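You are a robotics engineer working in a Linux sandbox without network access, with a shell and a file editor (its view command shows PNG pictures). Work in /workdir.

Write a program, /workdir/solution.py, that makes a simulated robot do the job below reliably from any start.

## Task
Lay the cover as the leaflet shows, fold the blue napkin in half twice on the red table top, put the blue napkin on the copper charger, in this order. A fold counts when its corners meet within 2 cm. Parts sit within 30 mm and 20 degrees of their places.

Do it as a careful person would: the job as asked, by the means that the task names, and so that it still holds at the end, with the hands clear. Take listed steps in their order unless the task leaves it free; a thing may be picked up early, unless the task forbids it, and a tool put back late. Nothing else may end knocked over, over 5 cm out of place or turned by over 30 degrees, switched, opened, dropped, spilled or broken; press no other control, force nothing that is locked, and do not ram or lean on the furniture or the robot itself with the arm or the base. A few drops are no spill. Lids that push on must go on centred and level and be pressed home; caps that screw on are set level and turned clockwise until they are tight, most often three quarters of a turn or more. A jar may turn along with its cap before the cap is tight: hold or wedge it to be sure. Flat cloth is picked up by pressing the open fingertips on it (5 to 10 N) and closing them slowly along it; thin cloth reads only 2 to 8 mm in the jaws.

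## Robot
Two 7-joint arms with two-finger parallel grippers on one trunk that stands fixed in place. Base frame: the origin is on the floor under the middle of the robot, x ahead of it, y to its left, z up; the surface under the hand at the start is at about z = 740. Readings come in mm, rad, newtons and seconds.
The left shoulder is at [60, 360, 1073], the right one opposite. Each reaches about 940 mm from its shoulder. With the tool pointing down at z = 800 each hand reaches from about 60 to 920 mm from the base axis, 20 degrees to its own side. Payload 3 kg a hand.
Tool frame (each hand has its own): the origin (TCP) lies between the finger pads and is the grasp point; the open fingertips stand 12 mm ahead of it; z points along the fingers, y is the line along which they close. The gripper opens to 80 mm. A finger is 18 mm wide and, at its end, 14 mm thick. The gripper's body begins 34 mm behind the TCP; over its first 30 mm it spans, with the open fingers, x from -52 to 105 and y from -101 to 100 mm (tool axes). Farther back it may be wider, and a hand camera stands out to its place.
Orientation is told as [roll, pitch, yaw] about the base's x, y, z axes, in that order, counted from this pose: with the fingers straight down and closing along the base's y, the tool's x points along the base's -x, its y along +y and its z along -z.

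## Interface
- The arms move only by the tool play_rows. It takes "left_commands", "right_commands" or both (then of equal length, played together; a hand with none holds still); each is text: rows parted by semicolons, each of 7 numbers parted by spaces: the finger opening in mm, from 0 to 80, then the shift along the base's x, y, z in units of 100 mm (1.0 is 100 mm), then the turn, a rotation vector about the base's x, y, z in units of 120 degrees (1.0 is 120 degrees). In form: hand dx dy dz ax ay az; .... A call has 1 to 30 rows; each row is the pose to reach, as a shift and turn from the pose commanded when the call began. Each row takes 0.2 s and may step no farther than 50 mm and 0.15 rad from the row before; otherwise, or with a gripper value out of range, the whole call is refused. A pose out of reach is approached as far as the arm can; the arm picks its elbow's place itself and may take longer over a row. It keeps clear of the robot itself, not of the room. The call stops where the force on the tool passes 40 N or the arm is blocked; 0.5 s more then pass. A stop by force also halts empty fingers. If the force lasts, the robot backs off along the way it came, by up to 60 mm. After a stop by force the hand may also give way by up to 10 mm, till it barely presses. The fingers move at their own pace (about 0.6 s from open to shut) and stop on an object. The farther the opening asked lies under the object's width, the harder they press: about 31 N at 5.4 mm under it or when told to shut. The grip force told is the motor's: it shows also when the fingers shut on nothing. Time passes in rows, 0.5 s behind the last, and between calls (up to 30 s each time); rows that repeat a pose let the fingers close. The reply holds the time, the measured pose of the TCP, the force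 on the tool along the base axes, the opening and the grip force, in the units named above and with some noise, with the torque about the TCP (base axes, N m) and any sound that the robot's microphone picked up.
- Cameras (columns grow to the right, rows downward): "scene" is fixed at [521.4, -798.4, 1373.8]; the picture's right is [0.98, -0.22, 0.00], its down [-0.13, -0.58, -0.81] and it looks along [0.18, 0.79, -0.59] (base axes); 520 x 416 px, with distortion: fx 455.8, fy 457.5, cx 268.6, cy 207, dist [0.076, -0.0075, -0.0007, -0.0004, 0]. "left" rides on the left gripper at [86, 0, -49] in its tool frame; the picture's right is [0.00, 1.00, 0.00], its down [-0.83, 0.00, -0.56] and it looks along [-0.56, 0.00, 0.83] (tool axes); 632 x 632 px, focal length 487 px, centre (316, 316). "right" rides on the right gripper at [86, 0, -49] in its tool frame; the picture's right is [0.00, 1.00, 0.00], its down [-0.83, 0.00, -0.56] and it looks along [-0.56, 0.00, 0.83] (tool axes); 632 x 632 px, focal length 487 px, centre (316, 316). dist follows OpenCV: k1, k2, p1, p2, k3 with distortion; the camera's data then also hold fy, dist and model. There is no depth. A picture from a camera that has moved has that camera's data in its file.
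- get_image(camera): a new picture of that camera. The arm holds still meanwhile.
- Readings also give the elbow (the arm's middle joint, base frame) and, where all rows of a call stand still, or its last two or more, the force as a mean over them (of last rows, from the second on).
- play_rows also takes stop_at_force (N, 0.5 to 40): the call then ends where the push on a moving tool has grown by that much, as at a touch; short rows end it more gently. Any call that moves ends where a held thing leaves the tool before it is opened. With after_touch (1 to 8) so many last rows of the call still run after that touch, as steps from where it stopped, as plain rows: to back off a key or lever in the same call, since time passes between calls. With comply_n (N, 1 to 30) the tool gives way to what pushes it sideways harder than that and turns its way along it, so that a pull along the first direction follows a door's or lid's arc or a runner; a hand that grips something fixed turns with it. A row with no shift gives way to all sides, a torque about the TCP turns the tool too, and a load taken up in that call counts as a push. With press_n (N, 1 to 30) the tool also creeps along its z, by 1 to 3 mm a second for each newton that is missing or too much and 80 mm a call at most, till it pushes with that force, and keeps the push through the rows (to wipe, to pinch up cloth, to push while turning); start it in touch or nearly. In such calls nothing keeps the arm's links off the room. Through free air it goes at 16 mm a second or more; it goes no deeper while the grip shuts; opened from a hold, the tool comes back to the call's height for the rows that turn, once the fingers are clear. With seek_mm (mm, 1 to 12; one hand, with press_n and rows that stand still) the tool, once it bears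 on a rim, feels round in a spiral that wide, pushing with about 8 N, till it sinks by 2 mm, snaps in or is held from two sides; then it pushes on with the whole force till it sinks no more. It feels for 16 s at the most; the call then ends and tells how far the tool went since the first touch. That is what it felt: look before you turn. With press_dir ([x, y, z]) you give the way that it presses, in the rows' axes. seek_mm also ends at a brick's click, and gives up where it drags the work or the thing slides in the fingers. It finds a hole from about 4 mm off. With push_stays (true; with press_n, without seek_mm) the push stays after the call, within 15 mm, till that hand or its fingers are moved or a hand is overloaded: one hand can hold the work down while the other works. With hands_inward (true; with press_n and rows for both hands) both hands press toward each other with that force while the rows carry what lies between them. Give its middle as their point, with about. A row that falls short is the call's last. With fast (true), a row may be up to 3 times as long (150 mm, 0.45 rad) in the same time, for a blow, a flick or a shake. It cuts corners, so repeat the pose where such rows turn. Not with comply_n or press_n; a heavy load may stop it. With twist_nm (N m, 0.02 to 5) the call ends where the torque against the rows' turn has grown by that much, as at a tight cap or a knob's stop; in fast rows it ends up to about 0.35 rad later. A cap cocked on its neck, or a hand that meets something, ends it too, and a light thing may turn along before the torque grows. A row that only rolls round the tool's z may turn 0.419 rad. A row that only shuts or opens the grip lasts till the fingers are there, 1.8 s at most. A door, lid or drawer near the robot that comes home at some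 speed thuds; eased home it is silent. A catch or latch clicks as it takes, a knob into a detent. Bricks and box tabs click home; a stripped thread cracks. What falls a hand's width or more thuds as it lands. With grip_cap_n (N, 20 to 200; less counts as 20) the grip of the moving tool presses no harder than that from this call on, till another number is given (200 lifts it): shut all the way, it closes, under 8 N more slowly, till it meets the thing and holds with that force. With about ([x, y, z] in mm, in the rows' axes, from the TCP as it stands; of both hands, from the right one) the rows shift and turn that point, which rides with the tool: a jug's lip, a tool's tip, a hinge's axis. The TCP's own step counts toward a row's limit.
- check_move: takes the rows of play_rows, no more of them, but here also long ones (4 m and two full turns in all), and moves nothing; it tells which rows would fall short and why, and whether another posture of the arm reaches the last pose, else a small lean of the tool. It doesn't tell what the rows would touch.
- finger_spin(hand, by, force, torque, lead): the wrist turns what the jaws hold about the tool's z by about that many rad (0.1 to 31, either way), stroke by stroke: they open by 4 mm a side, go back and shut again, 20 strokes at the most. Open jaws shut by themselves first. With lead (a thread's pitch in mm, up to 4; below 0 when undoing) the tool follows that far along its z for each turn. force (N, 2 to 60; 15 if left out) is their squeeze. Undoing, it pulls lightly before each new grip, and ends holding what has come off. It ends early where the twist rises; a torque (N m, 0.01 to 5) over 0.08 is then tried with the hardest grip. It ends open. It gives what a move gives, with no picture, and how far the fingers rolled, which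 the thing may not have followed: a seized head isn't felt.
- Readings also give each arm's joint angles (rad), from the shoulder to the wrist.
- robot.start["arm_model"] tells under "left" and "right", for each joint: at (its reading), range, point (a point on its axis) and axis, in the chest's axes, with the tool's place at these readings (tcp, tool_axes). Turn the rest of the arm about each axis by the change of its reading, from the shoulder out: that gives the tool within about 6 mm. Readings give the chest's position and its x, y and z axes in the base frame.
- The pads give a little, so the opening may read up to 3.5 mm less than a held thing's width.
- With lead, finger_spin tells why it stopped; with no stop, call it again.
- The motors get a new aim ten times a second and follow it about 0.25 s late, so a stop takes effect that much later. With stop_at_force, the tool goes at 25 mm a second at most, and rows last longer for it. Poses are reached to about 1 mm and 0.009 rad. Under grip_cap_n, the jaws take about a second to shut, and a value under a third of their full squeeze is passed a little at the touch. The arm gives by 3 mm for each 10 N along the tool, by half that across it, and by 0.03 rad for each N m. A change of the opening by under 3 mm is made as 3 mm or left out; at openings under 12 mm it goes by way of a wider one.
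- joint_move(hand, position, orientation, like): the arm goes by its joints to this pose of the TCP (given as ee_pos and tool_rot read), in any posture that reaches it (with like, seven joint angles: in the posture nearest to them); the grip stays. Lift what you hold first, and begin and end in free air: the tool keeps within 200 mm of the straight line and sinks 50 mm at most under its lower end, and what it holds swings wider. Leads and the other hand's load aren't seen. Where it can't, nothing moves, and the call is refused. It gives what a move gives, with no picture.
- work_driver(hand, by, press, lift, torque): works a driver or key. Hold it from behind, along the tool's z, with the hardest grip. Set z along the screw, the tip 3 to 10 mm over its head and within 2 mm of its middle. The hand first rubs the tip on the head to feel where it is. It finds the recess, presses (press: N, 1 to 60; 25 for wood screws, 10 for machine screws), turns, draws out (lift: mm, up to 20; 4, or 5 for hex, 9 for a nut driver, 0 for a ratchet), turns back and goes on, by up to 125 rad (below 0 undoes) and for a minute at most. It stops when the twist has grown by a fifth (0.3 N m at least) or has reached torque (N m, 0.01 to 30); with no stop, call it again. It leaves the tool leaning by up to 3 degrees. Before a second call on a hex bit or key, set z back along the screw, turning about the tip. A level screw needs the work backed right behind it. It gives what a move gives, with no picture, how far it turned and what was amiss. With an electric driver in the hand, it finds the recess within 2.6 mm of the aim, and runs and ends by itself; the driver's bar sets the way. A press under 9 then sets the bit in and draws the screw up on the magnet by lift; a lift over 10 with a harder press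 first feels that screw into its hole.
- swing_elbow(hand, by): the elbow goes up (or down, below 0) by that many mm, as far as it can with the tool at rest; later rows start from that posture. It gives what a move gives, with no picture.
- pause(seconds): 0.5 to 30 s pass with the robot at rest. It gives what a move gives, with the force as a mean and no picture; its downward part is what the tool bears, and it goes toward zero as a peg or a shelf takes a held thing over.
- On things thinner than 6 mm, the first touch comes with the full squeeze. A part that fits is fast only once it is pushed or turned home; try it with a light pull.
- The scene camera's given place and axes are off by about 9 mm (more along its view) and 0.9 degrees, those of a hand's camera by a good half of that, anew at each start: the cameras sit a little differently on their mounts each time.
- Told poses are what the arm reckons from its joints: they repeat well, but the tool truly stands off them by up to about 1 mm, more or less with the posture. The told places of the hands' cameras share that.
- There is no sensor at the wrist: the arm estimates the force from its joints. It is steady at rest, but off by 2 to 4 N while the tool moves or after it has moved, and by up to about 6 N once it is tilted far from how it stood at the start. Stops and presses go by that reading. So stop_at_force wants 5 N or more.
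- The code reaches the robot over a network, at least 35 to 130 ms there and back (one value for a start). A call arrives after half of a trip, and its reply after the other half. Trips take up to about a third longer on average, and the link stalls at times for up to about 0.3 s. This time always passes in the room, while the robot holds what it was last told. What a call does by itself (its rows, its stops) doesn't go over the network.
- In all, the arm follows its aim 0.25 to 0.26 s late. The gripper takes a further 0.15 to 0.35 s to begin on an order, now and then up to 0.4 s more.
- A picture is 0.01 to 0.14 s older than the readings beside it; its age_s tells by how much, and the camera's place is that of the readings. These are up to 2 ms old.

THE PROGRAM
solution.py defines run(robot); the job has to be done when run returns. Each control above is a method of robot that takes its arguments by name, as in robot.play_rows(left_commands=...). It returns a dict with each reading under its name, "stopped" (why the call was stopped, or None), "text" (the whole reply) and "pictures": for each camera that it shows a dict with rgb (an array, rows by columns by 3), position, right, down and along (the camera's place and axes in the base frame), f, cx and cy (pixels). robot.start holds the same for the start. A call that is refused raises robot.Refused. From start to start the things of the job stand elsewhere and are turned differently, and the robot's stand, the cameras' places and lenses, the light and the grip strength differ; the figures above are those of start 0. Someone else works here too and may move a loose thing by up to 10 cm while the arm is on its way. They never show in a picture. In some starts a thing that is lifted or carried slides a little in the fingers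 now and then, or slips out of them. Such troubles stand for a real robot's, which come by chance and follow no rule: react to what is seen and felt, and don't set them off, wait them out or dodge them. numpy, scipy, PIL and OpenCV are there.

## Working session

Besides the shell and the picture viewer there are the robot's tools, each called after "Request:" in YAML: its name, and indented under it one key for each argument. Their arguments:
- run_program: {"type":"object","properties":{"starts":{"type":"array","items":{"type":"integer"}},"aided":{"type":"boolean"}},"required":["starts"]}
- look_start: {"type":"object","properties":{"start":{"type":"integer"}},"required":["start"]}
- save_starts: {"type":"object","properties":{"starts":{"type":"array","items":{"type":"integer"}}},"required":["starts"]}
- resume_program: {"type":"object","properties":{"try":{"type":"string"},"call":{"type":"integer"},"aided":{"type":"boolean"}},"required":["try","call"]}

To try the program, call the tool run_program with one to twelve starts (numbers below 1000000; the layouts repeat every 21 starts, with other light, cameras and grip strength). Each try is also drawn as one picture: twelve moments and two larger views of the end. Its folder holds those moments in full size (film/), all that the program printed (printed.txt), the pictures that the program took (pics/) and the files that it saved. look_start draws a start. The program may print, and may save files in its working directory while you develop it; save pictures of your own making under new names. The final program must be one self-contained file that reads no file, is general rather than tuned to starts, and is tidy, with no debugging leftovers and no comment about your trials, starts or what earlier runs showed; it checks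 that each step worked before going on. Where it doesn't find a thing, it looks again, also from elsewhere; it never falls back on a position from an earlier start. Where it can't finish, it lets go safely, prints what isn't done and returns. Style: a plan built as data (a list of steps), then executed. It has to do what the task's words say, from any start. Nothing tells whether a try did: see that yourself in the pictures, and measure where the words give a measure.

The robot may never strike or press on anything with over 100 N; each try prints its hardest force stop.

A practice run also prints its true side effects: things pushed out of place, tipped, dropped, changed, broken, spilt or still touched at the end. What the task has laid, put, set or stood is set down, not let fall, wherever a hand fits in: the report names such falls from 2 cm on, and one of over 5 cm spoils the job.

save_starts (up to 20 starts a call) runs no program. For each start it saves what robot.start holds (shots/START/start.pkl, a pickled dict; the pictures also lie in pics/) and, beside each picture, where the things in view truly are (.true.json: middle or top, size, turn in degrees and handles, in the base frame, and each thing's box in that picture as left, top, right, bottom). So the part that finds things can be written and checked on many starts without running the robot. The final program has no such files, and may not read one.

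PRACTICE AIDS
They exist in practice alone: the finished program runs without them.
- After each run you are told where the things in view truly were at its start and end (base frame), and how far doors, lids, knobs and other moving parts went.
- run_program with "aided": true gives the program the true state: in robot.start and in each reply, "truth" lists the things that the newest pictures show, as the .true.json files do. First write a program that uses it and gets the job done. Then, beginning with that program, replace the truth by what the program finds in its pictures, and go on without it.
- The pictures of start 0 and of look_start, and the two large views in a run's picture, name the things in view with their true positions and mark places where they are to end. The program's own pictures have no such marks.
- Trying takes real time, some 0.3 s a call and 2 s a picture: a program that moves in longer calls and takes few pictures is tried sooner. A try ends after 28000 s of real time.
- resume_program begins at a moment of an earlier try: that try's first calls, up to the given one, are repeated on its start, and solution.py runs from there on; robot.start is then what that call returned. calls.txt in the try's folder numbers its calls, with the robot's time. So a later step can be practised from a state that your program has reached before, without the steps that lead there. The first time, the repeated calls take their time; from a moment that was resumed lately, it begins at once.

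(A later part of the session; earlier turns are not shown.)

```bash
cd /workdir; cat dev/p6_cover.py dev/p7_cloth.py dev/p9_job.py
```

```text
# ---------------------------------------------------------------- laying the cover

# The leaflet's steps in their order: each part's place ahead of and left of the charger's middle.
COVER = {"fork": (-20, 184), "spoon": (-20, -189), "glass": (149, -140),
         "favour box": (159, 129), "tea light": (194, 0)}
PLACE_WITHIN, TURN_WITHIN = 11.0, 7.0
HOVER = 65.0
CARRY_LOW = 18.0
# Detours of a carried part: how far it is drawn toward the robot at the start, the middle and the end of its way.
DETOURS = ((0, 0, 0), (0, 40, 0), (0, -40, 0), (0, 90, 0), (0, -80, 0), (50, 0, 0), (-40, 0, 0), (70, 70, 70), (130, 130, 130))


def sag(name):
    """So much lower a part may come to hang as it slides in the fingers."""
    return PARTS[name].height - (PARTS[name].grip_z - TOUCH_Z)


class Cover:
    """Brings the loose parts to their places round the charger."""

    def __init__(self, place):
        self.place, self.arms, self.table = place, place.arms, place.table
        self.doubted = {}

    def goals(self):
        return {name: Spot(self.table.from_charger(*at), self.table.ahead) for name, at in COVER.items()}

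    def in_place(self, name, slack=1.0):
        spot, goal, symmetry = self.table.spots[name], self.goals()[name], PARTS[name].symmetry
        turn = abs(wrap(spot.yaw - goal.yaw, symmetry)) if symmetry else 0.0
        return length(spot.xy - goal.xy) <= slack * PLACE_WITHIN and turn <= slack * TURN_WITHIN

    def inspect(self, name, hand=None, near=None):
        """Looks closely at a part, and for it if it is not where it was."""
        near = self.table.spots[name].xy if near is None and name in self.table.spots else near
        if near is None:
            near = self.place.hint()
        for distance, swing in ((310, 0), (350, 50), (350, -50)):
            view = self.place.look_at(near, distance, hand, swing, pitches=(10, 0, 20, -12, -22))
            if view and name in self.place.take_stock(view):
                if length(self.table.spots[name].xy - near) < 40:
                    return
                near = self.table.spots[name].xy
        self.place.search(name, near)

    def lay(self, name):
        """Brings a part to its place, after any earlier one that has left its own."""
        order = list(COVER)
        self.place.review()
        looked, moves = set(), 0
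        for _ in range(40):
            for missing in [n for n in order if n not in self.table.spots]:
                self.inspect(missing)
            due = next((n for n in order[:order.index(name)] if not self.in_place(n, slack=2.0)), name)
            if due == name and self.in_place(name, slack=1.0 if moves < 5 else 2.0):
                return
            mover, transfer = Planner(self.table).next_move(due, self.goals(), order[order.index(due) + 1:])
            near = self.table.spots[mover].xy
            if (mover, transfer.hand) in looked:
                looked, moves = set(), moves + 1
                near = (self.pull if isinstance(transfer, Pull) else self.transfer)(mover, transfer)
            self.inspect(mover, transfer.hand, near)
            looked.add((mover, transfer.hand))
        raise Trouble("the %s does not stay in its place" % name)

    def check(self):
        """Looks at the laid cover, and lays again what has left its place."""
        found = self.place.review()
        for name in COVER:
            if name not in found or not self.in_place(name, slack=1.5):
                self.inspect(name)
            if not self.in_place(name, slack=1.8):
                self.lay(name)

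    def release(self):
        """Sets down whatever part is held, where it is."""
        for hand in HANDS:
            if self.arms.opening[hand] == 0 and self.arms.width(hand) > 2.0:
                self.set_down(hand, at_height(self.arms.aim[hand], TOUCH_Z))
                self.arms.grip(hand, min(80.0, self.arms.width(hand) + 14))
                self.arms.move(hand, raised(self.arms.aim[hand], HOVER), step=25.0)

    def has_moved(self, hand, name):
        """Whether the view from over a part fails to show it, unless a closer look has just refuted such a doubt."""
        spot, doubted = self.table.spots[name], self.doubted.pop(name, math.inf)
        if length(doubted - spot.xy) > 10 and not still_there(self.place.view(hand), name, spot):
            self.doubted[name] = spot.xy
        return name in self.doubted

    def pull(self, name, pull):
        """Draws cutlery nearer; returns where it is to be looked for afterwards."""
        hand, start = pull.hand, self.table.spots[name]
        self.place.travel(hand, raised(pull.start, HOVER))
        if self.has_moved(hand, name):
            return start.xy
        self.arms.grip(hand, 0.0)
        self.arms.move(hand, raised(pull.start, 22.0), step=15.0, stop_at_force=7.0)
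        self.arms.move(hand, raised(pull.start, -2.0), step=3.0, stop_at_force=5.0)
        if self.arms.measured(hand)[2] < pull.start[2] + PARTS[name].height:
            self.arms.move(hand, at_height(pull.end, self.arms.aim[hand][2]), step=5.0, press_n=4.0, press_dir=[0, 0, -1])
        self.arms.move(hand, raised(self.arms.aim[hand], HOVER), step=15.0)
        return start.xy + self.arms.aim[hand][:2] - pull.start[:2]

    def transfer(self, name, transfer):
        """One pick and place; returns where the part is to be looked for afterwards."""
        hand, start = transfer.hand, self.table.spots[name]
        way = self.carrying_way(name, transfer)
        self.place.travel(hand, raised(transfer.pick.pose, HOVER), transfer.pick.opening)
        if self.has_moved(hand, name):
            return start.xy
        try:
            self.pick(hand, name, transfer.pick.pose)
            self.place.go(hand, way[0], step=20.0)
            self.check_hold(hand, name)
            self.place.go(hand, *way[1:])
            self.check_hold(hand, name)
            if self.set_down(hand, transfer.place.pose) > sag(name) + 3.0:
                self.place.go(hand, *way[::-1])
                raise Trouble("something is in the way at its place")
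            self.table.spots[name] = transfer.goal
        except Trouble as trouble:
            print("moving the %s: %s" % (name, trouble))
            if self.holds(hand, name):
                self.set_down(hand, at_height(self.arms.aim[hand], transfer.place.pose[2]))
        self.arms.grip(hand, min(80.0, max(transfer.place.opening, self.arms.width(hand))))
        here = self.arms.aim[hand]
        self.arms.move(hand, at_height(here, max(here[2], PARTS[name].grip_z + HOVER)), step=25.0)
        return here[:2]

    def holds(self, hand, name):
        return self.arms.opening[hand] == 0 and self.arms.width(hand) > 0.4 * PARTS[name].width

    def check_hold(self, hand, name):
        if not self.holds(hand, name):
            raise Trouble("it is not in the fingers")

    def pick(self, hand, name, p):
        self.arms.move(hand, p, step=5.0, stop_at_force=7.0)
        if self.arms.measured(hand)[2] > p[2] + 3.0:
            raise Trouble("the fingers met something on the way down")
        self.arms.grip(hand, 0.0)
        self.check_hold(hand, name)

    def set_down(self, hand, p):
        """Lowers the held part till it stands; returns how far above p that is."""
        for force in (6.0, 9.0):
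            self.arms.move(hand, raised(p, -2.0), step=5.0, stop_at_force=force)
            if self.arms.measured(hand)[2] < p[2] + 3.0:
                break
        return self.arms.measured(hand)[2] - p[2]

    def carrying_way(self, name, transfer):
        """A path that keeps the part as low as the things on its way allow, so that it could not fall far."""
        hand, pick, place = transfer.hand, transfer.pick.pose, transfer.place.pose
        foot = with_z(placed(dense(PARTS[name].outline), self.table.spots[name]), TABLE_Z)
        load, gripper = (foot - pick[:3]) @ tool_axes(pick), hand_points(PARTS[name].width)
        under_hand = self.table.heights(8.0, without=(name,), cloth_height=50.0)
        under_load = self.table.heights(12.0, without=(name,), cloth_height=42.0 - sag(name))
        under_load += sag(name) * (under_load > 0)
        options = []
        for detour in DETOURS:
            bends = np.linspace(pick, place, 3) - np.outer(detour, (1, 0, 0, 0, 0, 0))
            if self.table.on_top(bends[np.flatnonzero(detour), :2], 50).all():
                line = drawn_in(hand, [pick, *bends, place], leg=20.0)
                lifts = [max(CARRY_LOW, 10 - headroom(under_hand, carried(gripper, p)),
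                             4 - headroom(under_load, carried(load, p))) for p in line]
                lifts = ndimage.grey_closing(ndimage.maximum_filter1d(lifts, 3), 4, mode="nearest")
                options.append(((lifts ** 2).sum(), [raised(p, lift) for p, lift in zip(line, lifts)]))
        return min(options, key=lambda option: option[0])[1]


# ---------------------------------------------------------------- seeing the napkin
# From here on, points are in the table's frame: mm in from its near edge, mm left of the charger's middle.

NAPKIN = 333.0
HALF = NAPKIN / 2
CLOTH_Z = TABLE_Z + 3.0
LANE = 226.0            # the napkin is worked on left of this line, clear of the cover
Corner = namedtuple("Corner", "at inward angle legs shading")
Hold = namedtuple("Hold", "at yaw")
# The box round an outline: its corners (near left, near right, far right, far left), how far the
# cloth falls short of each, and the share of the box that it fills.
Sheet = namedtuple("Sheet", "corners depth width turn missing fill")


def framed(points, turn):
    """Points in a frame that is turned by that many degrees."""
    return np.asarray(points) @ np.array([heading(turn), heading(turn + 90)]).T


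class Shape:
    """The napkin's outline as one view shows it."""

    def __init__(self, view, table, z=CLOTH_Z):
        self.table, self.chart = table, Chart(view, z)
        cloth, blueness = self.chart.mask(cloth_mask(view)), self.chart.draw(view.green + view.blue)
        if cloth.any():
            cloth &= blueness > 0.45 * np.percentile(blueness[cloth], 75)
        self.mask = morph(morph(cloth, cv2.MORPH_CLOSE, 5), cv2.MORPH_OPEN, 3)
        outlines = blobs(self.mask, 2500)
        if not outlines:
            raise Trouble("the napkin is not to be seen")
        self.area = cv2.contourArea(outlines[0])
        points = table.local(ndimage.gaussian_filter1d(self.chart.place(outlines[0]), 1.0, axis=0, mode="wrap"))
        if cv2.contourArea(points.astype(np.float32), oriented=True) > 0:
            points = points[::-1]
        closed = np.vstack([points, points[:1]])
        run = np.concatenate([[0], np.cumsum(np.linalg.norm(np.diff(closed, axis=0), axis=1))])
        # A point to the mm, clockwise from above; the real ones are not at the border of the view.
        self.outline = np.stack([np.interp(np.arange(0, run[-1], 1.0), run, c) for c in closed.T], axis=1)
        self.real = self.value(morph(self.chart.seen, cv2.MORPH_ERODE, 9), self.outline) > 0.5
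        self.middle = (self.outline.min(axis=0) + self.outline.max(axis=0)) / 2

    def value(self, image, points):
        return self.chart.value(image, self.table.base(points))

    def distance(self, point):
        return np.linalg.norm(self.outline - point, axis=1).min()

    def nearest(self, point):
        return int(np.linalg.norm(self.outline - point, axis=1).argmin())

    def tips(self, away_from):
        """Points where the outline sticks out, the one farthest from that point first."""
        hull = cv2.approxPolyDP(cv2.convexHull(self.outline.astype(np.float32)), 12.0, True)[:, 0]
        farthest = self.outline[np.linalg.norm(self.outline - away_from, axis=1).argmax()]
        return [farthest, *sorted(hull, key=lambda at: -length(at - away_from))]

    def holds_behind(self, tip):
        """Holds in the middle of the cloth, ever farther behind a tip of the outline."""
        points = self.table.local(self.chart.points[self.mask])
        reach = np.linalg.norm(points - tip, axis=1)
        middles = [points[np.abs(reach - depth) < 4].mean(axis=0) for depth in (40, 48, 58, 72)]
        return [Hold(at, bearing(at - tip)) for at in middles]

    def holds_beside(self, tip, head):
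        """Holds at the rim of a trailed napkin, where it is widest about a hand's breadth from its tip."""
        axis = bearing(head - tip)
        rim = self.outline[np.abs(np.linalg.norm(self.outline - tip, axis=1) - 130) < 35]
        aside = framed(rim - tip, axis)[:, 1]
        widest = np.abs(aside).argmax()
        return [Hold(rim[widest] - depth * np.sign(aside[widest]) * heading(axis + 90), axis) for depth in (25, 31, 37)]

    def is_smooth(self):
        """Whether no edge or sharp wrinkle shows well inside the outline."""
        slope = ndimage.gaussian_gradient_magnitude(np.log(self.chart.draw(self.chart.view.light) + 4), 1.2)
        return (slope[morph(self.mask, cv2.MORPH_ERODE, 37)] > 0.05).sum() < 150

    def leg(self, start, way):
        """The straight run of the outline that leaves a point: its length, a point on it, its direction."""
        best = None
        for count in (16, 22, 30, 40, 55, 75):
            run = (start + way * np.arange(count)) % len(self.outline)
            points = self.outline[run[4:]]
            middle = points.mean(axis=0)
            along, across = np.linalg.svd(points - middle, full_matrices=False)[2]
            if not self.real[run].all() or np.abs((points - middle) @ across).max() > 1.3:
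                break
            best = count, middle, along * np.sign(along @ (points[-1] - points[0]))
        return best

    def corners(self):
        """Points where two straight runs of the outline meet at roughly a right angle, clockwise."""
        ahead, behind = (np.roll(self.outline, k, axis=0) - self.outline for k in (-14, 14))
        sharp = (ahead * behind).sum(axis=1) / np.linalg.norm(ahead, axis=1) / np.linalg.norm(behind, axis=1)
        peaks = (sharp == ndimage.maximum_filter1d(sharp, 21, mode="wrap")) & (sharp > -0.62)
        light, found = np.log(self.chart.draw(self.chart.view.light) + 4), []
        for i in np.flatnonzero(peaks):
            legs = [self.leg(i, way) for way in (1, -1)]
            if not all(legs):
                continue
            (_, a, u), (_, b, v) = legs
            angle = wrap(bearing(u) - bearing(v))
            if not 62 < angle < 115:
                continue
            at = a + u * np.linalg.solve(np.stack([u, -v], axis=1), b - a)[0]
            inside = np.array([at + s * u + t * v for s in range(4, 30, 2) for t in range(4, 34 - s, 2)])
            if length(at - self.outline[i]) < 6 and self.value(self.mask, inside).mean() > 0.9:
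                found.append(Corner(at, bearing(u + v), angle, sorted(leg[0] for leg in legs),
                                    float(self.value(light, inside).std())))
        return found

    def hems(self):
        """Long straight runs of the outline that leave a corner: the corner, their other end, and the heading
        from them into the napkin."""
        for corner, way in itertools.product(self.corners(), (1, -1)):
            run = np.roll(self.outline, -self.nearest(corner.at), axis=0)[::way][:400] - corner.at
            straight = [k for k in range(200, len(run), 3) if np.abs(framed(run[:k], bearing(run[k]))[:, 1]).max() < 8]
            if straight and length(run[straight[-1]]) < NAPKIN + 15:
                end = run[straight[-1] - 6]
                yield corner, corner.at + end, bearing(end) - 90 * way

    def sheet(self):
        turn = wrap(cv2.minAreaRect(self.outline.astype(np.float32))[2], 90)
        points, corners, missing = framed(self.outline, turn), [], []
        for signs in ((-1, 1), (-1, -1), (1, -1), (1, 1)):
            out = points * signs
            near = out[np.linalg.norm(out - out[out.sum(axis=1).argmax()], axis=1) < 45]
            corners.append(near.max(axis=0) * signs)
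            missing.append(np.linalg.norm(near - near.max(axis=0), axis=1).min())
        corners = np.array(corners)
        depth, width = (corners[2:, 0] - corners[1::-1, 0]).mean(), (corners[::3, 1] - corners[1:3, 1]).mean()
        return Sheet(framed(corners, -turn), depth, width, turn, missing, self.area / max(depth * width, 1.0))

    def end_corner(self, expected, ahead, outward):
        """A corner near that point, of an end from which the napkin runs in one direction, with its side
        facing the other. The side is read where it lies on the table."""
        axes = np.array([heading(ahead), heading(outward)])
        points = (self.outline[self.real] - expected) @ axes.T
        points = points[(np.abs(points) < (80, 45)).all(axis=1)]
        if len(points) > 60:
            end = np.percentile(points[points[:, 1] > points[:, 1].max() - 40, 0], 8)
            station = max(end + 17, 15 - expected[0]) if axes[0, 0] > 0.7 else end + 17
            flank = points[np.abs(points[:, 0] - station) < 12, 1]
            rim = points[np.abs(points[:, 1] - flank.max(initial=-math.inf) + 20) < 10, 0]
            if len(flank) > 15 and len(rim) > 15:
                return expected + np.array([np.percentile(rim, 25), np.percentile(flank, 75)]) @ axes
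        raise Trouble("the napkin's corner is not where it should be")


def is_clean(corner):
    """Whether a corner lies flat and open enough to be pinched."""
    return corner.legs[0] >= 30 and corner.legs[1] >= 40 and abs(corner.angle - 90) < 17 and corner.shading < 0.07


def has_size(sheet, depth, width):
    """Whether the napkin lies as a whole rectangle of that size. Layers that miss each other make it larger."""
    return (abs(sheet.depth / depth - 1) < 0.05 and abs(sheet.width / width - 1) < 0.05
            and max(sheet.missing) < 17 and 0.92 < sheet.fill < 1.06)


def lies_open(sheet):
    """Whether the napkin can be lifted by its near edge. A wave or a turned far corner hangs itself out."""
    return (NAPKIN - 50 < sheet.depth < NAPKIN + 14 and abs(length(sheet.corners[0] - sheet.corners[1]) - NAPKIN) < 16
            and max(sheet.missing[:2]) < 12 and 0.85 < sheet.fill < 1.15 and abs(sheet.turn) < 12
            and sheet.corners[1, 1] > LANE - 20)


# ---------------------------------------------------------------- the job

# Each action checks its own result. After a trouble, release frees the hands and the step is tried again;
# if what earlier steps did is undone, the plan goes back to the step named by redo.
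Step = namedtuple("Step", "what action release attempts redo", defaults=[None])


def make_plan(place):
    cover, napkin, spread = Cover(place), Napkin(place), "spread the napkin"
    return [
        Step("look the table over", place.survey, cover.release, 3),
        *(Step("lay the " + name, functools.partial(cover.lay, name), cover.release, 4) for name in COVER),
        Step(spread, napkin.spread, napkin.release, 12),
        Step("check the cover before folding", cover.check, cover.release, 3),
        Step("fold the napkin in half", napkin.first_fold, napkin.release, 6, spread),
        Step("fold it in half again", napkin.second_fold, napkin.release, 6, spread),
        Step("turn its open side to the edge", napkin.turn_round, napkin.release, 4, spread),
        Step("put the napkin on the charger", napkin.serve, napkin.release, 5, spread),
        Step("check the cover at the end", cover.check, cover.release, 3),
        Step("take the hands away", place.withdraw, cover.release, 3),
    ]


def attempt(what, action):
    """Runs an action; returns the trouble that it met, or None. Whatever that is, the hands still have to let go."""
    try:
        action()
    except Exception as trouble:
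        print("%s: %s" % (what, trouble))
        return trouble
    return None


def execute(plan):
    """Returns the steps that are not done."""
    index, failures = 0, Counter()
    while index < len(plan):
        step = plan[index]
        trouble = attempt(step.what, step.action)
        if trouble is None:
            index += 1
            continue
        attempt("let go", step.release)
        failures[step.what] += 1
        if isinstance(trouble, Undone) and step.redo:
            index = [earlier.what for earlier in plan].index(step.redo)
        if failures[step.what] >= step.attempts:
            break
    return plan[index:]


def run(robot):
    place = Workplace(robot)
    undone = execute(make_plan(place))
    if undone:
        attempt("take the hands away", place.withdraw)
        print("Not done: " + "; ".join(step.what for step in undone[:-1] or undone))
    else:
        print("The cover is laid, and the napkin lies folded on the charger.")
```

```bash
cd /workdir; sed -n 1,300p dev/p8_napkin.py
```

```text
# ---------------------------------------------------------------- two hands at the cloth

SCOOP_LEAN = 30.0
FIRM = 1.15             # the jaws read at least this much on a pinch that will hold
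# Pinches of a hem: opening, distance from the hem, distance from the other edge.
PINCHES = ((40, 30, 20), (30, 24, 14), (40, 27, 22), (46, 32, 18))
# How much more than on one layer the left and the right jaws read on so many, at least and at most.
LAYERS = {1: ((0.0, 0.8), (0.0, 0.8)), 2: ((0.15, 1.7), (0.15, 1.7)), 4: ((0.4, 5.0), (0.95, 3.0))}
HANG_Z = TABLE_Z + 480.0        # from this height the napkin hangs free even by a corner


class Undone(Trouble):
    """The napkin does not lie as the step before left it."""


def abreast(middle, gap, across=90.0):
    """Points for the left and the right hand on a line of that heading."""
    return np.asarray(middle, float) + np.outer((0.5, -0.5), gap * heading(across))


def splay_for(points):
    """Hands that are close together tilt outward by this much, to keep the wrists apart."""
    gap = length(points[0] - points[1])
    return np.interp(gap, (95, 125), (20, 16)) if 10 < gap < HALF + 10 else 0.0


class Hands:
    """Ways to move, take and let go of cloth. Poses are told by where the shut fingertips are."""

    def __init__(self, place):
        self.place, self.arms, self.table = place, place.arms, place.table
        self.empty, self.one_layer = {}, 1.7        # what the jaws read on nothing and on plain cloth

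    def tip(self, hand, at, z, yaw, lean=0.0, opening=0.0, splay=0.0):
        """With an opening, it is the lower finger whose tip is there. The hand tilts toward its camera by the
        splay, and otherwise only near the end of its reach."""
        poses = []
        for pitch in sorted([-splay, *range(-24, 31, 2)], key=lambda pitch: abs(pitch + splay)):
            p = unwound(hand, pose(self.table.base(at), z, yaw + self.table.ahead, pitch, SIDE[hand] * lean))
            p[:3] += tool_axes(p) @ (0.0, SIDE[hand] * opening / 2, -TIP)
            poses.append(p)
        return min(poses, key=lambda p: max(stretch(hand, p), ARM_REACH - 2))

    def pair(self, points, z, lean=0.0, opening=0.0, wider=0.0):
        """Both hands on the line through two points, cameras outward; with a lean they point ahead of it."""
        across, splay = bearing(points[0] - points[1]), splay_for(points) + wider
        return {hand: self.tip(hand, at, z, across + turn, lean, opening, splay)
                for hand, at, turn in zip(HANDS, points, (180, 0))}

    def where(self, hand):
        return self.table.local(carried(np.array([0.0, 0.0, TIP]), self.arms.aim[hand])[:2])

    def points(self):
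        return np.array([self.where(hand) for hand in HANDS])

    def shifted(self, shift, dz, hands=HANDS):
        move = np.array([*(self.table.base(shift) - self.table.base((0, 0))), dz, 0, 0, 0])
        return {hand: self.arms.aim[hand] + move for hand in hands}

    def go(self, *goals, step=30.0, opening=None, **options):
        paths = self.arms.paths(*goals, step=step)
        stopped = self.arms.play(paths, None if opening is None else dict.fromkeys(paths, opening), **options)
        if stopped:
            raise Trouble("the hands did not get there (%s)" % stopped)

    def stay(self, hands, openings, **options):
        self.arms.play({hand: [self.arms.aim[hand]] * len(openings) for hand in hands},
                       dict.fromkeys(hands, openings), **options)

    def gather(self, points, z, opening):
        """Brings the empty hands side by side over two points."""
        goal = self.pair(points, z)
        if not all(self.arms.arrived(hand, goal[hand], 100.0) for hand in HANDS):
            wide = abreast(points.mean(axis=0) + (0, 40), max(length(points[0] - points[1]) + 80, 320),
                           bearing(points[0] - points[1]))
            self.rise(TRAVEL_Z)
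            self.go({hand: within_reach(hand, p) for hand, p in self.pair(wide, max(z, TRAVEL_Z)).items()},
                    step=45.0, opening=opening)
        self.go(goal, opening=opening)

    def zero(self):
        """Notes what the jaws read when they shut on nothing."""
        if not self.empty:
            self.stay(HANDS, [0.0] * 3)
            self.empty = {hand: self.arms.width(hand) for hand in HANDS}

    def holds(self, hand, thickness=0.55):
        return self.arms.opening[hand] == 0 and self.arms.width(hand) > self.empty.get(hand, 0.5) + thickness

    def check_hold(self, hands=HANDS):
        for hand in hands:
            if not self.holds(hand):
                raise Trouble("the napkin is not in the %s hand" % hand)

    def carry(self, *goals, step=25.0):
        self.go(*goals, step=step)
        self.check_hold(goals[-1])

    def drag(self, start, *goals):
        """Presses shut fingertips on the cloth and draws it along."""
        self.go(start, step=20.0, opening=0.0)
        self.stay(start, [0.0] * 3, press_n=6.0)
        self.go(*({h: at_height(p, self.arms.aim[h][2]) for h, p in goal.items()} for goal in goals),
                step=10.0, press_n=6.0)
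        self.go(self.shifted((0, 0), 50, start))

    def on_cloth(self, hand, hold):
        return self.tip(hand, hold.at, TABLE_Z + 5 + self.table.charger_height(self.table.base(hold.at)), hold.yaw)

    def first_hold(self, hand, holds):
        """The first of these holds that the hand can take, turned as little as may be; or None."""
        heights = self.table.heights(8.0, cloth_height=0.0)
        for hold, swing in itertools.product(holds, (0, -20, 20, -40, 40, -60, 60)):
            hold = Hold(hold.at, hold.yaw + swing)
            p = self.on_cloth(hand, hold)
            if hold.at[0] > 26 and reachable(hand, p) and hand_fits(heights, p, 46.0):
                return hold
        return None

    def take(self, hand, holds):
        """Pinches the cloth at the first of these holds, and at the next ones if it does not come."""
        for first, opening in enumerate((40, 52, 46)):
            hold = self.first_hold(hand, holds[first:] + holds[:first])
            if hold and self.pinch(hand, hold, opening):
                return
        raise Trouble("the %s hand did not get hold of the napkin" % hand)

    def pinch(self, hand, hold, opening):
        """Gathers the cloth between two fingertips and lifts it a little; returns whether it came firmly."""
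        p = self.on_cloth(hand, hold)
        self.place.go(hand, *self.place.way_to(hand, raised(p, 45)), opening=opening)
        self.arms.move(hand, p, step=5.0, stop_at_force=12.0)
        self.stay([hand], [opening] * 4, press_n=7.0)
        self.stay([hand], [*np.arange(opening - 10, 10, -10), 0.0], press_n=7.0)
        if self.holds(hand, FIRM):
            self.arms.move(hand, raised(p, 45))
            if self.holds(hand, FIRM):
                return True
            self.arms.move(hand, raised(p, 4), step=15.0)
        self.stay([hand], [opening + 10] * 3)
        self.arms.move(hand, raised(p, 45))
        return False

    def tauten(self):
        """Moves the hands apart till the held edge pulls at them, and eases it again; returns their distance."""
        points = self.points()
        across = heading(bearing(points[0] - points[1]))

        def widen(mm):
            self.arms.play({hand: [self.shifted(SIDE[hand] * mm / 2 * across, 0)[hand]] * 3 for hand in HANDS})
            self.check_hold()
            return (self.arms.force("right") - self.arms.force("left"))[:2] @ across / 2

        widen(-10)
        slack = widen(4)
        while length(np.subtract(*self.points())) < 1.42 * NAPKIN:
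            if widen(4) > slack + 3.0:
                widen(-6)
                return length(np.subtract(*self.points()))
        raise Trouble("the napkin's edge does not come taut")

    def scoop(self, points, layers):
        """Takes an end that overhangs the table by its faces, at two points of its rim: the lower fingers rise
        under it and stay there. If they miss a layer or bend one over, they let go again; returns whether they hold."""
        if points[:, 0].max() > -8:
            raise Trouble("the napkin's end does not stand out over the table's edge")
        splay = min(splay_for(points), 14.5)

        def stance(inward, up, opening=80.0):
            return {hand: self.tip(hand, (min(end + inward, -clearance + 2 * (up > 0)), side), TABLE_Z + up,
                                   -90 * SIDE[hand], SCOOP_LEAN, opening, splay)
                    for hand, (end, side) in zip(HANDS, points)}

        for clearance in (4.0, 6.5, 9.0):
            self.go(stance(-2, 35), opening=80.0)
            way = [stance(*at) for at in ((-4, -10), (-2, -26), (6, -26), (6, -12), (8, -2), (40, 8))]
            if not self.arms.play(self.arms.paths(*way, step=8.0), stop_at_force=15.0):
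                break
            self.go(self.shifted((-25, 0), -5))
        else:
            raise Trouble("the fingers do not get under the napkin's end")
        openings = [*np.arange(74.0, 11, -6), 0.0]
        closing = [stance(40, 8, max(opening, 4.0)) for opening in openings]
        self.arms.play({hand: [goal[hand] for goal in closing] for hand in HANDS}, dict.fromkeys(HANDS, openings))
        widths = np.array([self.arms.width(hand) for hand in HANDS])
        if layers == 1:
            self.one_layer = np.minimum(widths, 1.9)
        least, most = np.array(LAYERS[layers]).T + self.one_layer
        if all(map(self.holds, HANDS)) and (least <= widths).all() and (widths <= most).all():
            return True
        self.arms.play({hand: [goal[hand] for goal in closing[::-1]] for hand in HANDS}, dict.fromkeys(HANDS, openings[::-1]))
        self.go(self.shifted((-45, 0), -8), self.shifted((-45, 0), 60), step=10.0)
        return False

    def rise(self, z, hands=HANDS, step=45.0):
        """Goes up to that height, and inward where the reach ends."""
        here = self.arms.aim
        goal = {hand: within_reach(hand, at_height(here[hand], max(here[hand][2], z))) for hand in hands}
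        self.arms.play(self.arms.paths(goal, step=step))

    def let_go(self, away, hands=HANDS):
        """Opens and leaves in that direction, which lays the held end flat."""
        self.stay(hands, [22.0] * 2)
        self.arms.play(self.arms.paths(self.shifted(30 * heading(away), 25, hands), step=12.0))
        self.rise(TRAVEL_Z, hands, step=15.0)

    def open_wide(self, away):
        """Opens, so that the held end falls flat in that direction, makes room for it, and rises."""
        self.go(self.shifted((0, 0), 0), opening=20.0)
        self.go(self.shifted((0, 0), 4), opening=64.0)
        self.arms.play(self.arms.paths(self.shifted(12 * heading(away), 2), step=6.0))
        self.rise(TRAVEL_Z, step=12.0)

    def put_down(self):
        """Lays whatever cloth is held on the free part of the table, and takes the hands off it."""
        holders = [hand for hand in HANDS if self.holds(hand)]
        if any(self.arms.aim[hand][2] > TABLE_Z + 70 or min(self.where(hand) - (60, LANE)) < 0 for hand in holders):
            gap = length(np.subtract(*self.points())) if len(holders) == 2 else 0.0
            height = np.clip(self.arms.aim[holders[0]][2], 950, 1100) if gap else HANG_Z - 60
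            with contextlib.suppress(Trouble):
                self.place.rest(*(hand for hand in HANDS if hand not in holders))
            self.rise(height, holders, step=25.0)
            for depth, z in ((60, height), (110, 890), (230, 780)):
                goal = self.pair(abreast((depth, LANE + max(gap / 2 + 30, 130)), max(gap, 1.0)), z)
                self.arms.play(self.arms.paths({hand: within_reach(hand, goal[hand]) for hand in holders}, step=25.0))
        if holders:
            self.let_go(0, holders)
        self.rise(TRAVEL_Z)


# ---------------------------------------------------------------- spreading, folding and serving the napkin

TRAIL = 52.0            # the napkin is trailed in this direction, from the one point to the other
TAIL, HEAD = np.array([-10.0, LANE + 14]) + np.outer((0, 490), heading(TRAIL))
OVERHANG = 18.0         # so far an end stands out over the table's edge to be taken by its faces
# A hanging end brushes the table sideways, so that it trails: way to the left, its height if it hung free, lean.
TOUCHING_DOWN = ((-45, 13, 0), (0, 1, 4), (40, -8, 8), (80, -28, 11), (120, -56, 12), (108, -73, 0))
# The fingertips' way onto the charger: ahead of and left of its middle, height over its well, lean.
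SERVING = ((-30, 100, 190, 24), (88, 3, 190, 32), (88, 3, 148, 32), (48, 3, 130, 32),
           (-7, 3, 80, 30), (-42, 3, 35, 27), (-54, 3, 19, 24))


class Napkin:
    def __init__(self, place):
        self.place, self.arms, self.table = place, place.arms, place.table
        self.hands = Hands(place)
        self.middle = np.array([130.0, LANE + HALF])
        self.untouched = True
        self.hem_tries = 0          # how often in a row it has been spread by a hem
        self.open_side = None       # the way in which four loose edges of the folded napkin face

    def release(self):
        self.hands.put_down()
        self.place.withdraw()

    def shape(self, hand, z=CLOTH_Z):
        return Shape(self.place.view(hand), self.table, z)

    def look(self, hand="left", z=CLOTH_Z):
        """The whole napkin, looked for all over the table if it is not where it was."""
        elsewhere = sorted((self.table.local(self.table.from_charger(*point)) for point in SEARCH),
                           key=lambda at: length(at - self.middle))
        for at in [self.middle, *elsewhere]:
            for distance in (500, 540, 600):
                view = self.place.look_at(self.table.base(at + (45, 0)), distance, hand, pitches=(22, 12, 0, -12))
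                try:
                    shape = view and Shape(view, self.table, z)
                except Trouble:
                    break
                if shape:
                    at = self.middle = shape.middle
                    if shape.real.all():
                        self.table.note_cloth(shape.outline)
                        return shape
        raise Trouble("the napkin is not to be seen")

    def expect(self, depth, width, hand="left", z=CLOTH_Z):
        shape = self.look(hand, z)
        sheet = shape.sheet()
        if not has_size(sheet, depth, width):
            raise Undone("the napkin measures %.0f by %.0f mm, not %.0f by %.0f" % (sheet.depth, sheet.width, depth, width))
        if depth == width and not shape.is_smooth():
            raise Undone("the napkin's top layers do not lie flat")
        return sheet

    def expect_open(self):
        sheet = self.look().sheet()
        if not lies_open(sheet):
            raise Undone("the napkin does not lie open")
        return sheet

    def glance(self, hand, at, yaw, distance, pitches=(22, 12, 0, -12, -22)):
        """The napkin round that point, while the other hand stays where it is."""
        target = with_z(self.table.base(at), CLOTH_Z)
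        for swing, pitch in itertools.product((0, -25, 25), pitches):
            p = unwound(hand, viewpoint(target, distance, yaw + swing + self.table.ahead, pitch))
            if reachable(hand, p):
                self.arms.move(hand, *self.place.way_to(hand, p), opening=80.0)
```

```bash
cd /workdir; sed -n 300,600p dev/p8_napkin.py
```

```text
                self.arms.move(hand, *self.place.way_to(hand, p), opening=80.0)
                return self.shape(hand)
        raise Trouble("the %s hand does not reach the napkin" % hand)

    def corners_near(self, hand, at, yaw):
        """A close view's corners, the one nearest that point first."""
        corners = self.glance(hand, at, yaw, 230, (10, 0, -12, -22)).corners()
        return sorted(corners, key=lambda corner: length(corner.at - at))

    def take_corner(self, hand, corner, way):
        """Pinches up the hem that leaves a corner on its left (way 1) or right (-1), as seen from outside."""
        for opening, from_hem, from_side in PINCHES:
            seen = self.corners_near(hand, corner.at, corner.inward + 30 * way)
            if not seen or length(seen[0].at - corner.at) > 65:
                break
            corner = seen[0]
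            hem, side = corner.inward + 45 * way, corner.inward - 45 * way
            hold = self.hands.first_hold(hand, [Hold(corner.at + from_hem * heading(side) + from_side * heading(hem), hem)])
            if hold and self.hands.pinch(hand, hold, opening):
                return
        raise Trouble("the %s hand did not get the napkin's corner" % hand)

    def draw_out(self, corner, other):
        """Pulls a corner that peeps from the heap into the open, away from the other one."""
        outward = bearing(0.7 * heading(bearing(corner.at - other.at)) - heading(corner.inward))
        start, end = corner.at + 13 * heading(corner.inward), corner.at + 95 * heading(outward)
        p = self.hands.tip("left", start, TABLE_Z + 4, corner.inward)
        self.place.travel("left", raised(p, 45), 0.0)
        self.hands.drag({"left": p}, {"left": self.hands.tip("left", end, TABLE_Z, outward + 180)})
        return Corner(end + 12 * heading(outward), outward + 180, *corner[2:])

    def take_corners(self, shape):
        """Takes a heap by two corners that show side by side; returns whether there were such."""
        corners = self.corners_near("left", shape.middle + (60, -50), 200)
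        second = min(filter(is_clean, corners), key=lambda c: c.shading, default=None)
        first = second and min((c for c in corners if c is not second and 10 < wrap(c.inward - second.inward) < 135),
                               key=lambda c: length(c.at - second.at), default=None)
        if first is None:
            return False
        self.take_corner("left", first if is_clean(first) else self.draw_out(first, second), 1)
        self.hands.carry({"left": self.hands.tip("left", second.at + (65, 215), TABLE_Z + 48, 250)})
        self.take_corner("right", second, -1)
        return True

    def take_hem(self, shape):
        """Takes the napkin by the longest stretch of hem that lies open; returns whether there was one."""
        options = []
        for corner, end, inward in shape.hems():
            ends = sorted([corner.at, end], key=lambda at: -at @ heading(75))
            holds = []
            for hand, near, far in zip(HANDS, ends, ends[::-1]):
                along = bearing(far - near)
                holds.append(self.hands.first_hold(hand, [Hold(near + 28 * heading(inward) + way * heading(along), along)
                                                          for way in (18, 40, 70, 100)]))
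            if all(holds) and length(holds[0].at - holds[1].at) > 180:
                options.append((length(holds[0].at - holds[1].at) - 0.1 * sum(ends)[0] - 300 * corner.shading, holds))
        if options:
            self.place.rest("right")
            for hand, hold in zip(HANDS, max(options, key=lambda option: option[0])[1]):
                self.hands.take(hand, [hold])
        return bool(options)

    def trail(self, options):
        """The left hand takes the napkin at the first place that it can, lets it hang, and trails it across
        the table, so that a corner comes last; returns its shape then."""
        hands = self.hands
        options = ([Hold(at, wrap(yaw + 65, 180) - 65) for at, yaw in holds] for holds in options)
        self.place.rest("right")
        hands.take("left", next((holds for holds in options if hands.first_hold("left", holds)), []))
        hands.rise(HANG_Z + TIP, ["left"], step=25.0)
        hands.carry(*({"left": hands.tip("left", at, z, TRAIL + 180)}
                      for at, z in ((TAIL, HANG_Z), (TAIL, HANG_Z - 70), (HEAD, TABLE_Z + 48))))
        return self.glance("right", TAIL + 150 * heading(TRAIL), 30, 400)

    def take_askew(self, shape):
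        """Takes the napkin by a corner and by a point off that corner's diagonal. First it is trailed
        by its last tail till no fold shortens it."""
        for _ in range(5):
            shape = self.trail(shape.holds_behind(tip) for tip in shape.tips(HEAD))
            self.hands.let_go(TRAIL, ["left"])
            tail = shape.tips(HEAD)[0]
            if length(tail - HEAD) > 345:
                shape = self.trail([shape.holds_beside(tail, HEAD)])
                return self.hands.take("right", shape.holds_behind(shape.tips(HEAD)[0]))
        raise Trouble("the napkin does not unfold")

    def take_lowest(self):
        """The left hand changes to the corner that hung lowest, which is a neighbour of the right hand's."""
        held = self.hands.points()
        self.hands.let_go(0, ["left"])
        corners = self.glance("left", held.mean(axis=0) - (160, 0), 0, 430).corners()
        corners = [c for c in corners if 240 < length(c.at - held[1]) < 340 and c.at[0] < 150]
        if not corners:
            raise Trouble("no corner of the napkin lies free")
        self.take_corner("left", min(corners, key=lambda c: c.at[0]), -1)

    def lay_out(self):
        """Hangs the napkin between the hands and draws it up over the table's edge, which smooths it."""
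        hands, gap = self.hands, length(np.subtract(*self.hands.points()))

        def stance(depth, z, lean=0.0):
            return hands.pair(abreast((depth, LANE + max(HALF, gap / 2 + 30)), gap), z, lean)

        hands.carry({hand: within_reach(hand, p) for hand, p in hands.shifted((0, 0), 100).items()}, stance(100, 1065))
        gap = hands.tauten() - 14
        hands.carry(stance(-40, 1065), stance(-40, 890), stance(20, 820), stance(160, 808))
        hands.carry(stance(287, 808, 28), stance(305, 779, 28), step=18.0)
        self.middle = np.array([10 + HALF, LANE + HALF])

    def spread(self):
        """Lays the napkin out by two corners side by side, however it has to get at them."""
        self.hands.zero()
        shape = self.look()
        if lies_open(shape.sheet()):
            return
        flat = shape.area > 0.56 * NAPKIN ** 2 and self.hem_tries < 2
        untouched, self.untouched, self.hem_tries = self.untouched, False, self.hem_tries + 1 if flat else 0
        if not (flat and self.take_hem(shape) or untouched and self.take_corners(shape)):
            self.take_askew(shape)
            self.lay_out()
            self.take_lowest()
        self.lay_out()
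        self.hands.let_go(0)
        self.expect_open()

    def near_corners(self, expected):
        """A close look at the near end's corners, from over them."""
        self.hands.gather(abreast(expected.mean(axis=0) + (5, 0), length(expected[0] - expected[1]) - 30),
                          TABLE_Z + 130, 80.0)
        return np.array([self.shape(hand).end_corner(at, 0, 90 * SIDE[hand]) for hand, at in zip(HANDS, expected)])

    def drag_end(self, corners, shifts):
        """Draws the napkin along by two fingertips on its near end, each by its own way inward."""
        hands, across = self.hands, bearing(corners[0] - corners[1])
        start = corners + np.outer((-22, 22), heading(across)) + 48 * heading(across - 90)
        hands.gather(start, TABLE_Z + 50, 0.0)
        hands.drag(hands.pair(start, TABLE_Z + 5), hands.pair(start + np.outer(shifts, (1, 0)), TABLE_Z))

    def drag_out(self, corners, within):
        """Draws the napkin's near end over the table's edge; returns its corners.
        A corner that droops looks shorter than it is."""
        for attempt in range(4):
            shifts = -OVERHANG - corners[:, 0]
            if np.abs(shifts).max() < within + attempt:
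                return corners
            shifts[np.abs(shifts) < within / 2] = 0.0
            self.drag_end(corners, shifts)
            corners = self.near_corners(corners + np.outer(shifts, (1, 0)))
        raise Trouble("the napkin's end does not follow the fingers")

    def lift_end(self, corners, insets, layers, *rise):
        """Takes the near end close to its corners and lifts it; returns how far it reaches into each hand.
        If its layers part, it is drawn back onto the table and out again."""
        hands = self.hands
        for _ in range(3):
            corners = self.drag_out(corners, 9.0 if layers == 1 else 5.0)
            if hands.scoop(corners - np.outer(np.multiply(insets, (1, -1)), (0, 1)), layers):
                break
            self.drag_end(corners, 14 - corners[:, 0])
            corners = self.near_corners(corners * (0, 1) + (8, 0))
        else:
            raise Undone("the layers of the napkin's end do not lie flat in the fingers")
        line = hands.points() * (0, 1)
        hands.carry(*(hands.pair(line + (depth, 0), height, lean) for depth, height, lean in rise), step=20.0)
        for hand in HANDS:
            self.arms.raise_elbow(hand)
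        return np.maximum(-corners[:, 0], OVERHANG - 3)

    def free_corners(self, end, ahead, across, width):
        """The corners of the end that lies on the table while the hands hold up the other."""
        shapes, free = [self.shape(hand) for hand in HANDS], []
        for order, at, outward in zip((shapes, shapes[::-1]), abreast(end, width, across), (across, across + 180)):
            for shape in order:
                with contextlib.suppress(Trouble):
                    corner = shape.end_corner(at, ahead, outward)
                    if shape.distance(corner) < 12 and shape.real[np.linalg.norm(shape.outline - corner, axis=1) < 25].all():
                        free.append(corner)
                        break
        if len(free) < 2 or abs(length(free[0] - free[1]) - width) > 22:
            raise Trouble("the napkin's free end does not lie flat")
        return np.array(free)

    def fold_over(self, free, ahead, gap, landing, path, aside):
        """Lays the held end on the free one, each hand its own way short of it.
        The path tells distances from there, heights and leans."""
        hands, forward = self.hands, heading(ahead)
        goal = free + np.outer(landing, forward)
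        across = bearing(goal[0] - goal[1])
        way, end = np.sign(wrap(across - ahead)), goal.mean(axis=0) + aside * heading(across)
        hands.carry(*(hands.pair(abreast(end + distance * forward, gap, across), TABLE_Z + up, way * lean)
                      for distance, up, lean in path), step=12.0)
        self.middle = free.mean(axis=0) + HALF / 2 * forward

    def first_fold(self):
        """Lifts the napkin by one edge, lays its lower half crosswise, with one side over the table's edge,
        and the upper half back on it. The upper half lies a little askew, as the second fold will draw it back."""
        hands, lane = self.hands, max(LANE + 30, self.table.local((0, 90))[1])
        depth, high = HALF - 10, TABLE_Z + NAPKIN + 8
        held = self.lift_end(self.expect_open().corners[:2], (28, 28), 1, (15, 790, 20), (25, 860, 6), (80, high, 0))
        gap, hang = hands.tauten(), NAPKIN - held.mean()
        hands.carry(*(hands.pair(abreast((depth, lane + left), gap, across), high)
                      for left, across in ((80, 60), (30, 30), (-45, 0))))
        hands.carry(*(hands.pair(abreast((depth, lane + left), gap, 0), TABLE_Z + hang + up, -lean)
                      for left, up, lean in TOUCHING_DOWN), step=15.0)
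        free = self.free_corners((depth, lane), 90, 0, NAPKIN)
        self.fold_over(free, 90, gap, held + (4, -2), ((153, hang - 143, 15), (158, hang - 184, 15), (0, 19, 28)), 2)
        hands.let_go(-90)
        self.expect(NAPKIN, HALF)

    def second_fold(self):
        """Draws the napkin toward the table's edge by its near end, and lays that end on the far one."""
        hands, insets = self.hands, (25, 17)
        corners = self.near_corners(self.expect(NAPKIN, HALF).corners[:2])
        held = self.lift_end(corners, insets, 2, (5, 790, 20), (5, 850, 6), (-20, 915, 0))
        line, back, far = hands.points() * (0, 1), -20.0, HALF + 14
        for _ in range(3):
            hands.carry(hands.pair(line + (30, 0), 905, 15), step=15.0)
            free = self.free_corners((far + 10, line[:, 1].mean()), 180, 90, HALF)
            if free[:, 0].mean() < far + 8:
                break
            back -= free[:, 0].mean() - far
            hands.carry(hands.pair(line + (back, 0), 915, 0), step=15.0)
        gap = length(line[0] - line[1])
        self.fold_over(free, 180, gap, held + 11, ((110, 135, 5), (40, 75, 12), (0, 19, 15)),
                       insets[1] + 1 + (gap - length(free[0] - free[1])) / 2)
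        hands.open_wide(0)
        self.open_side = -90.0
        self.expect(HALF, HALF)

    def turn_round(self):
        """Turns the folded napkin till its open side faces the table's edge, in two stages to spare the wrists."""
        for _ in range(5):
            sheet = self.expect(HALF, HALF)
            self.open_side += wrap(sheet.turn - self.open_side, 90)
            remaining = wrap(180 - self.open_side)
            if abs(remaining) < 9:
                return
            self.turn_by(sheet, np.clip(remaining, -56, 56))
        raise Trouble("the folded napkin does not turn with the fingers")

    def turn_by(self, sheet, turn):
        """Shuts the napkin in between the four open fingers, and turns it with them."""
        hands, middle = self.hands, sheet.corners.mean(axis=0)
        across = 90 - turn / 2 + wrap(sheet.turn - 90 + turn / 2, 90)
        span = np.ptp(sheet.corners @ heading(across))
        goal = np.array([HALF / 2 + 30, max(LANE + 108, self.table.local((0, 170))[1])])

        def cage(share, room, z):
            line = across + share * (turn + 4 * np.sign(turn))
            points = abreast(middle + share * (goal - middle), span + 16 + 2 * room, line)
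            points += abreast((0, 0), 30, line + 90 * np.sign(turn))
            return {hand: hands.tip(hand, at, z, line + half) for hand, at, half in zip(HANDS, points, (180, 0))}

        hands.gather(abreast(middle, span + 45, across), TABLE_Z + 70, 80.0)
        hands.go(cage(0, 13, TABLE_Z + 40), cage(0, 13, TABLE_Z + 9), step=12.0)
        hands.go(cage(0, 13, TABLE_Z + 1), step=2.0)
        self.open_side, self.middle = self.open_side + turn / 2, goal
        hands.go(*(cage(share, 2, TABLE_Z + 1) for share in np.linspace(0, 1, 28)), step=8.0)
        self.open_side += turn / 2
        hands.go(cage(1, 12, TABLE_Z + 1), cage(1, 12, TABLE_Z + 90), step=15.0)
        hands.go(hands.pair(abreast(goal, 300), TRAVEL_Z), step=45.0)

    def serve(self):
        """Takes all four layers by the open side, and draws the napkin into the middle of the charger."""
        self.place.withdraw()
        self.place.review()
        hands, insets, middle = self.hands, (24, 17), self.table.local(self.table.charger)
        self.lift_end(self.expect(HALF, HALF).corners[:2], insets, 4, (15, 790, 20), (25, 860, 6), (80, 935, 0))
        gap = length(np.subtract(*hands.points()))
        for turn, wider in ((-5, 5), (-11, 5), (0, 7), (-17, 7), (-8, 0)):
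            goals = [hands.pair(abreast(middle + ahead * heading(turn) + (0, aside), gap, 90 + turn),
                                CHARGER_WELL_Z + up, lean, wider=wider if up > 30 else 0.4 * wider)
                     for ahead, aside, up, lean in SERVING]
            if self.arms.can_play(self.arms.paths(*goals)):
                stopped = (self.arms.play(self.arms.paths(*goals[:2], step=20.0))
                           or self.arms.play(self.arms.paths(*goals[2:], step=12.0)))
                hands.check_hold()
                if not stopped:
                    break
                hands.rise(CHARGER_WELL_Z + 200, step=20.0)
        else:
            raise Trouble("the arms find no way to the charger")
        hands.open_wide(180)
        self.middle = middle
        if length(self.expect(HALF, HALF, "right", CHARGER_WELL_Z + 6).corners.mean(axis=0) - middle) > 25:
            raise Undone("the napkin does not lie in the middle of the charger")
```

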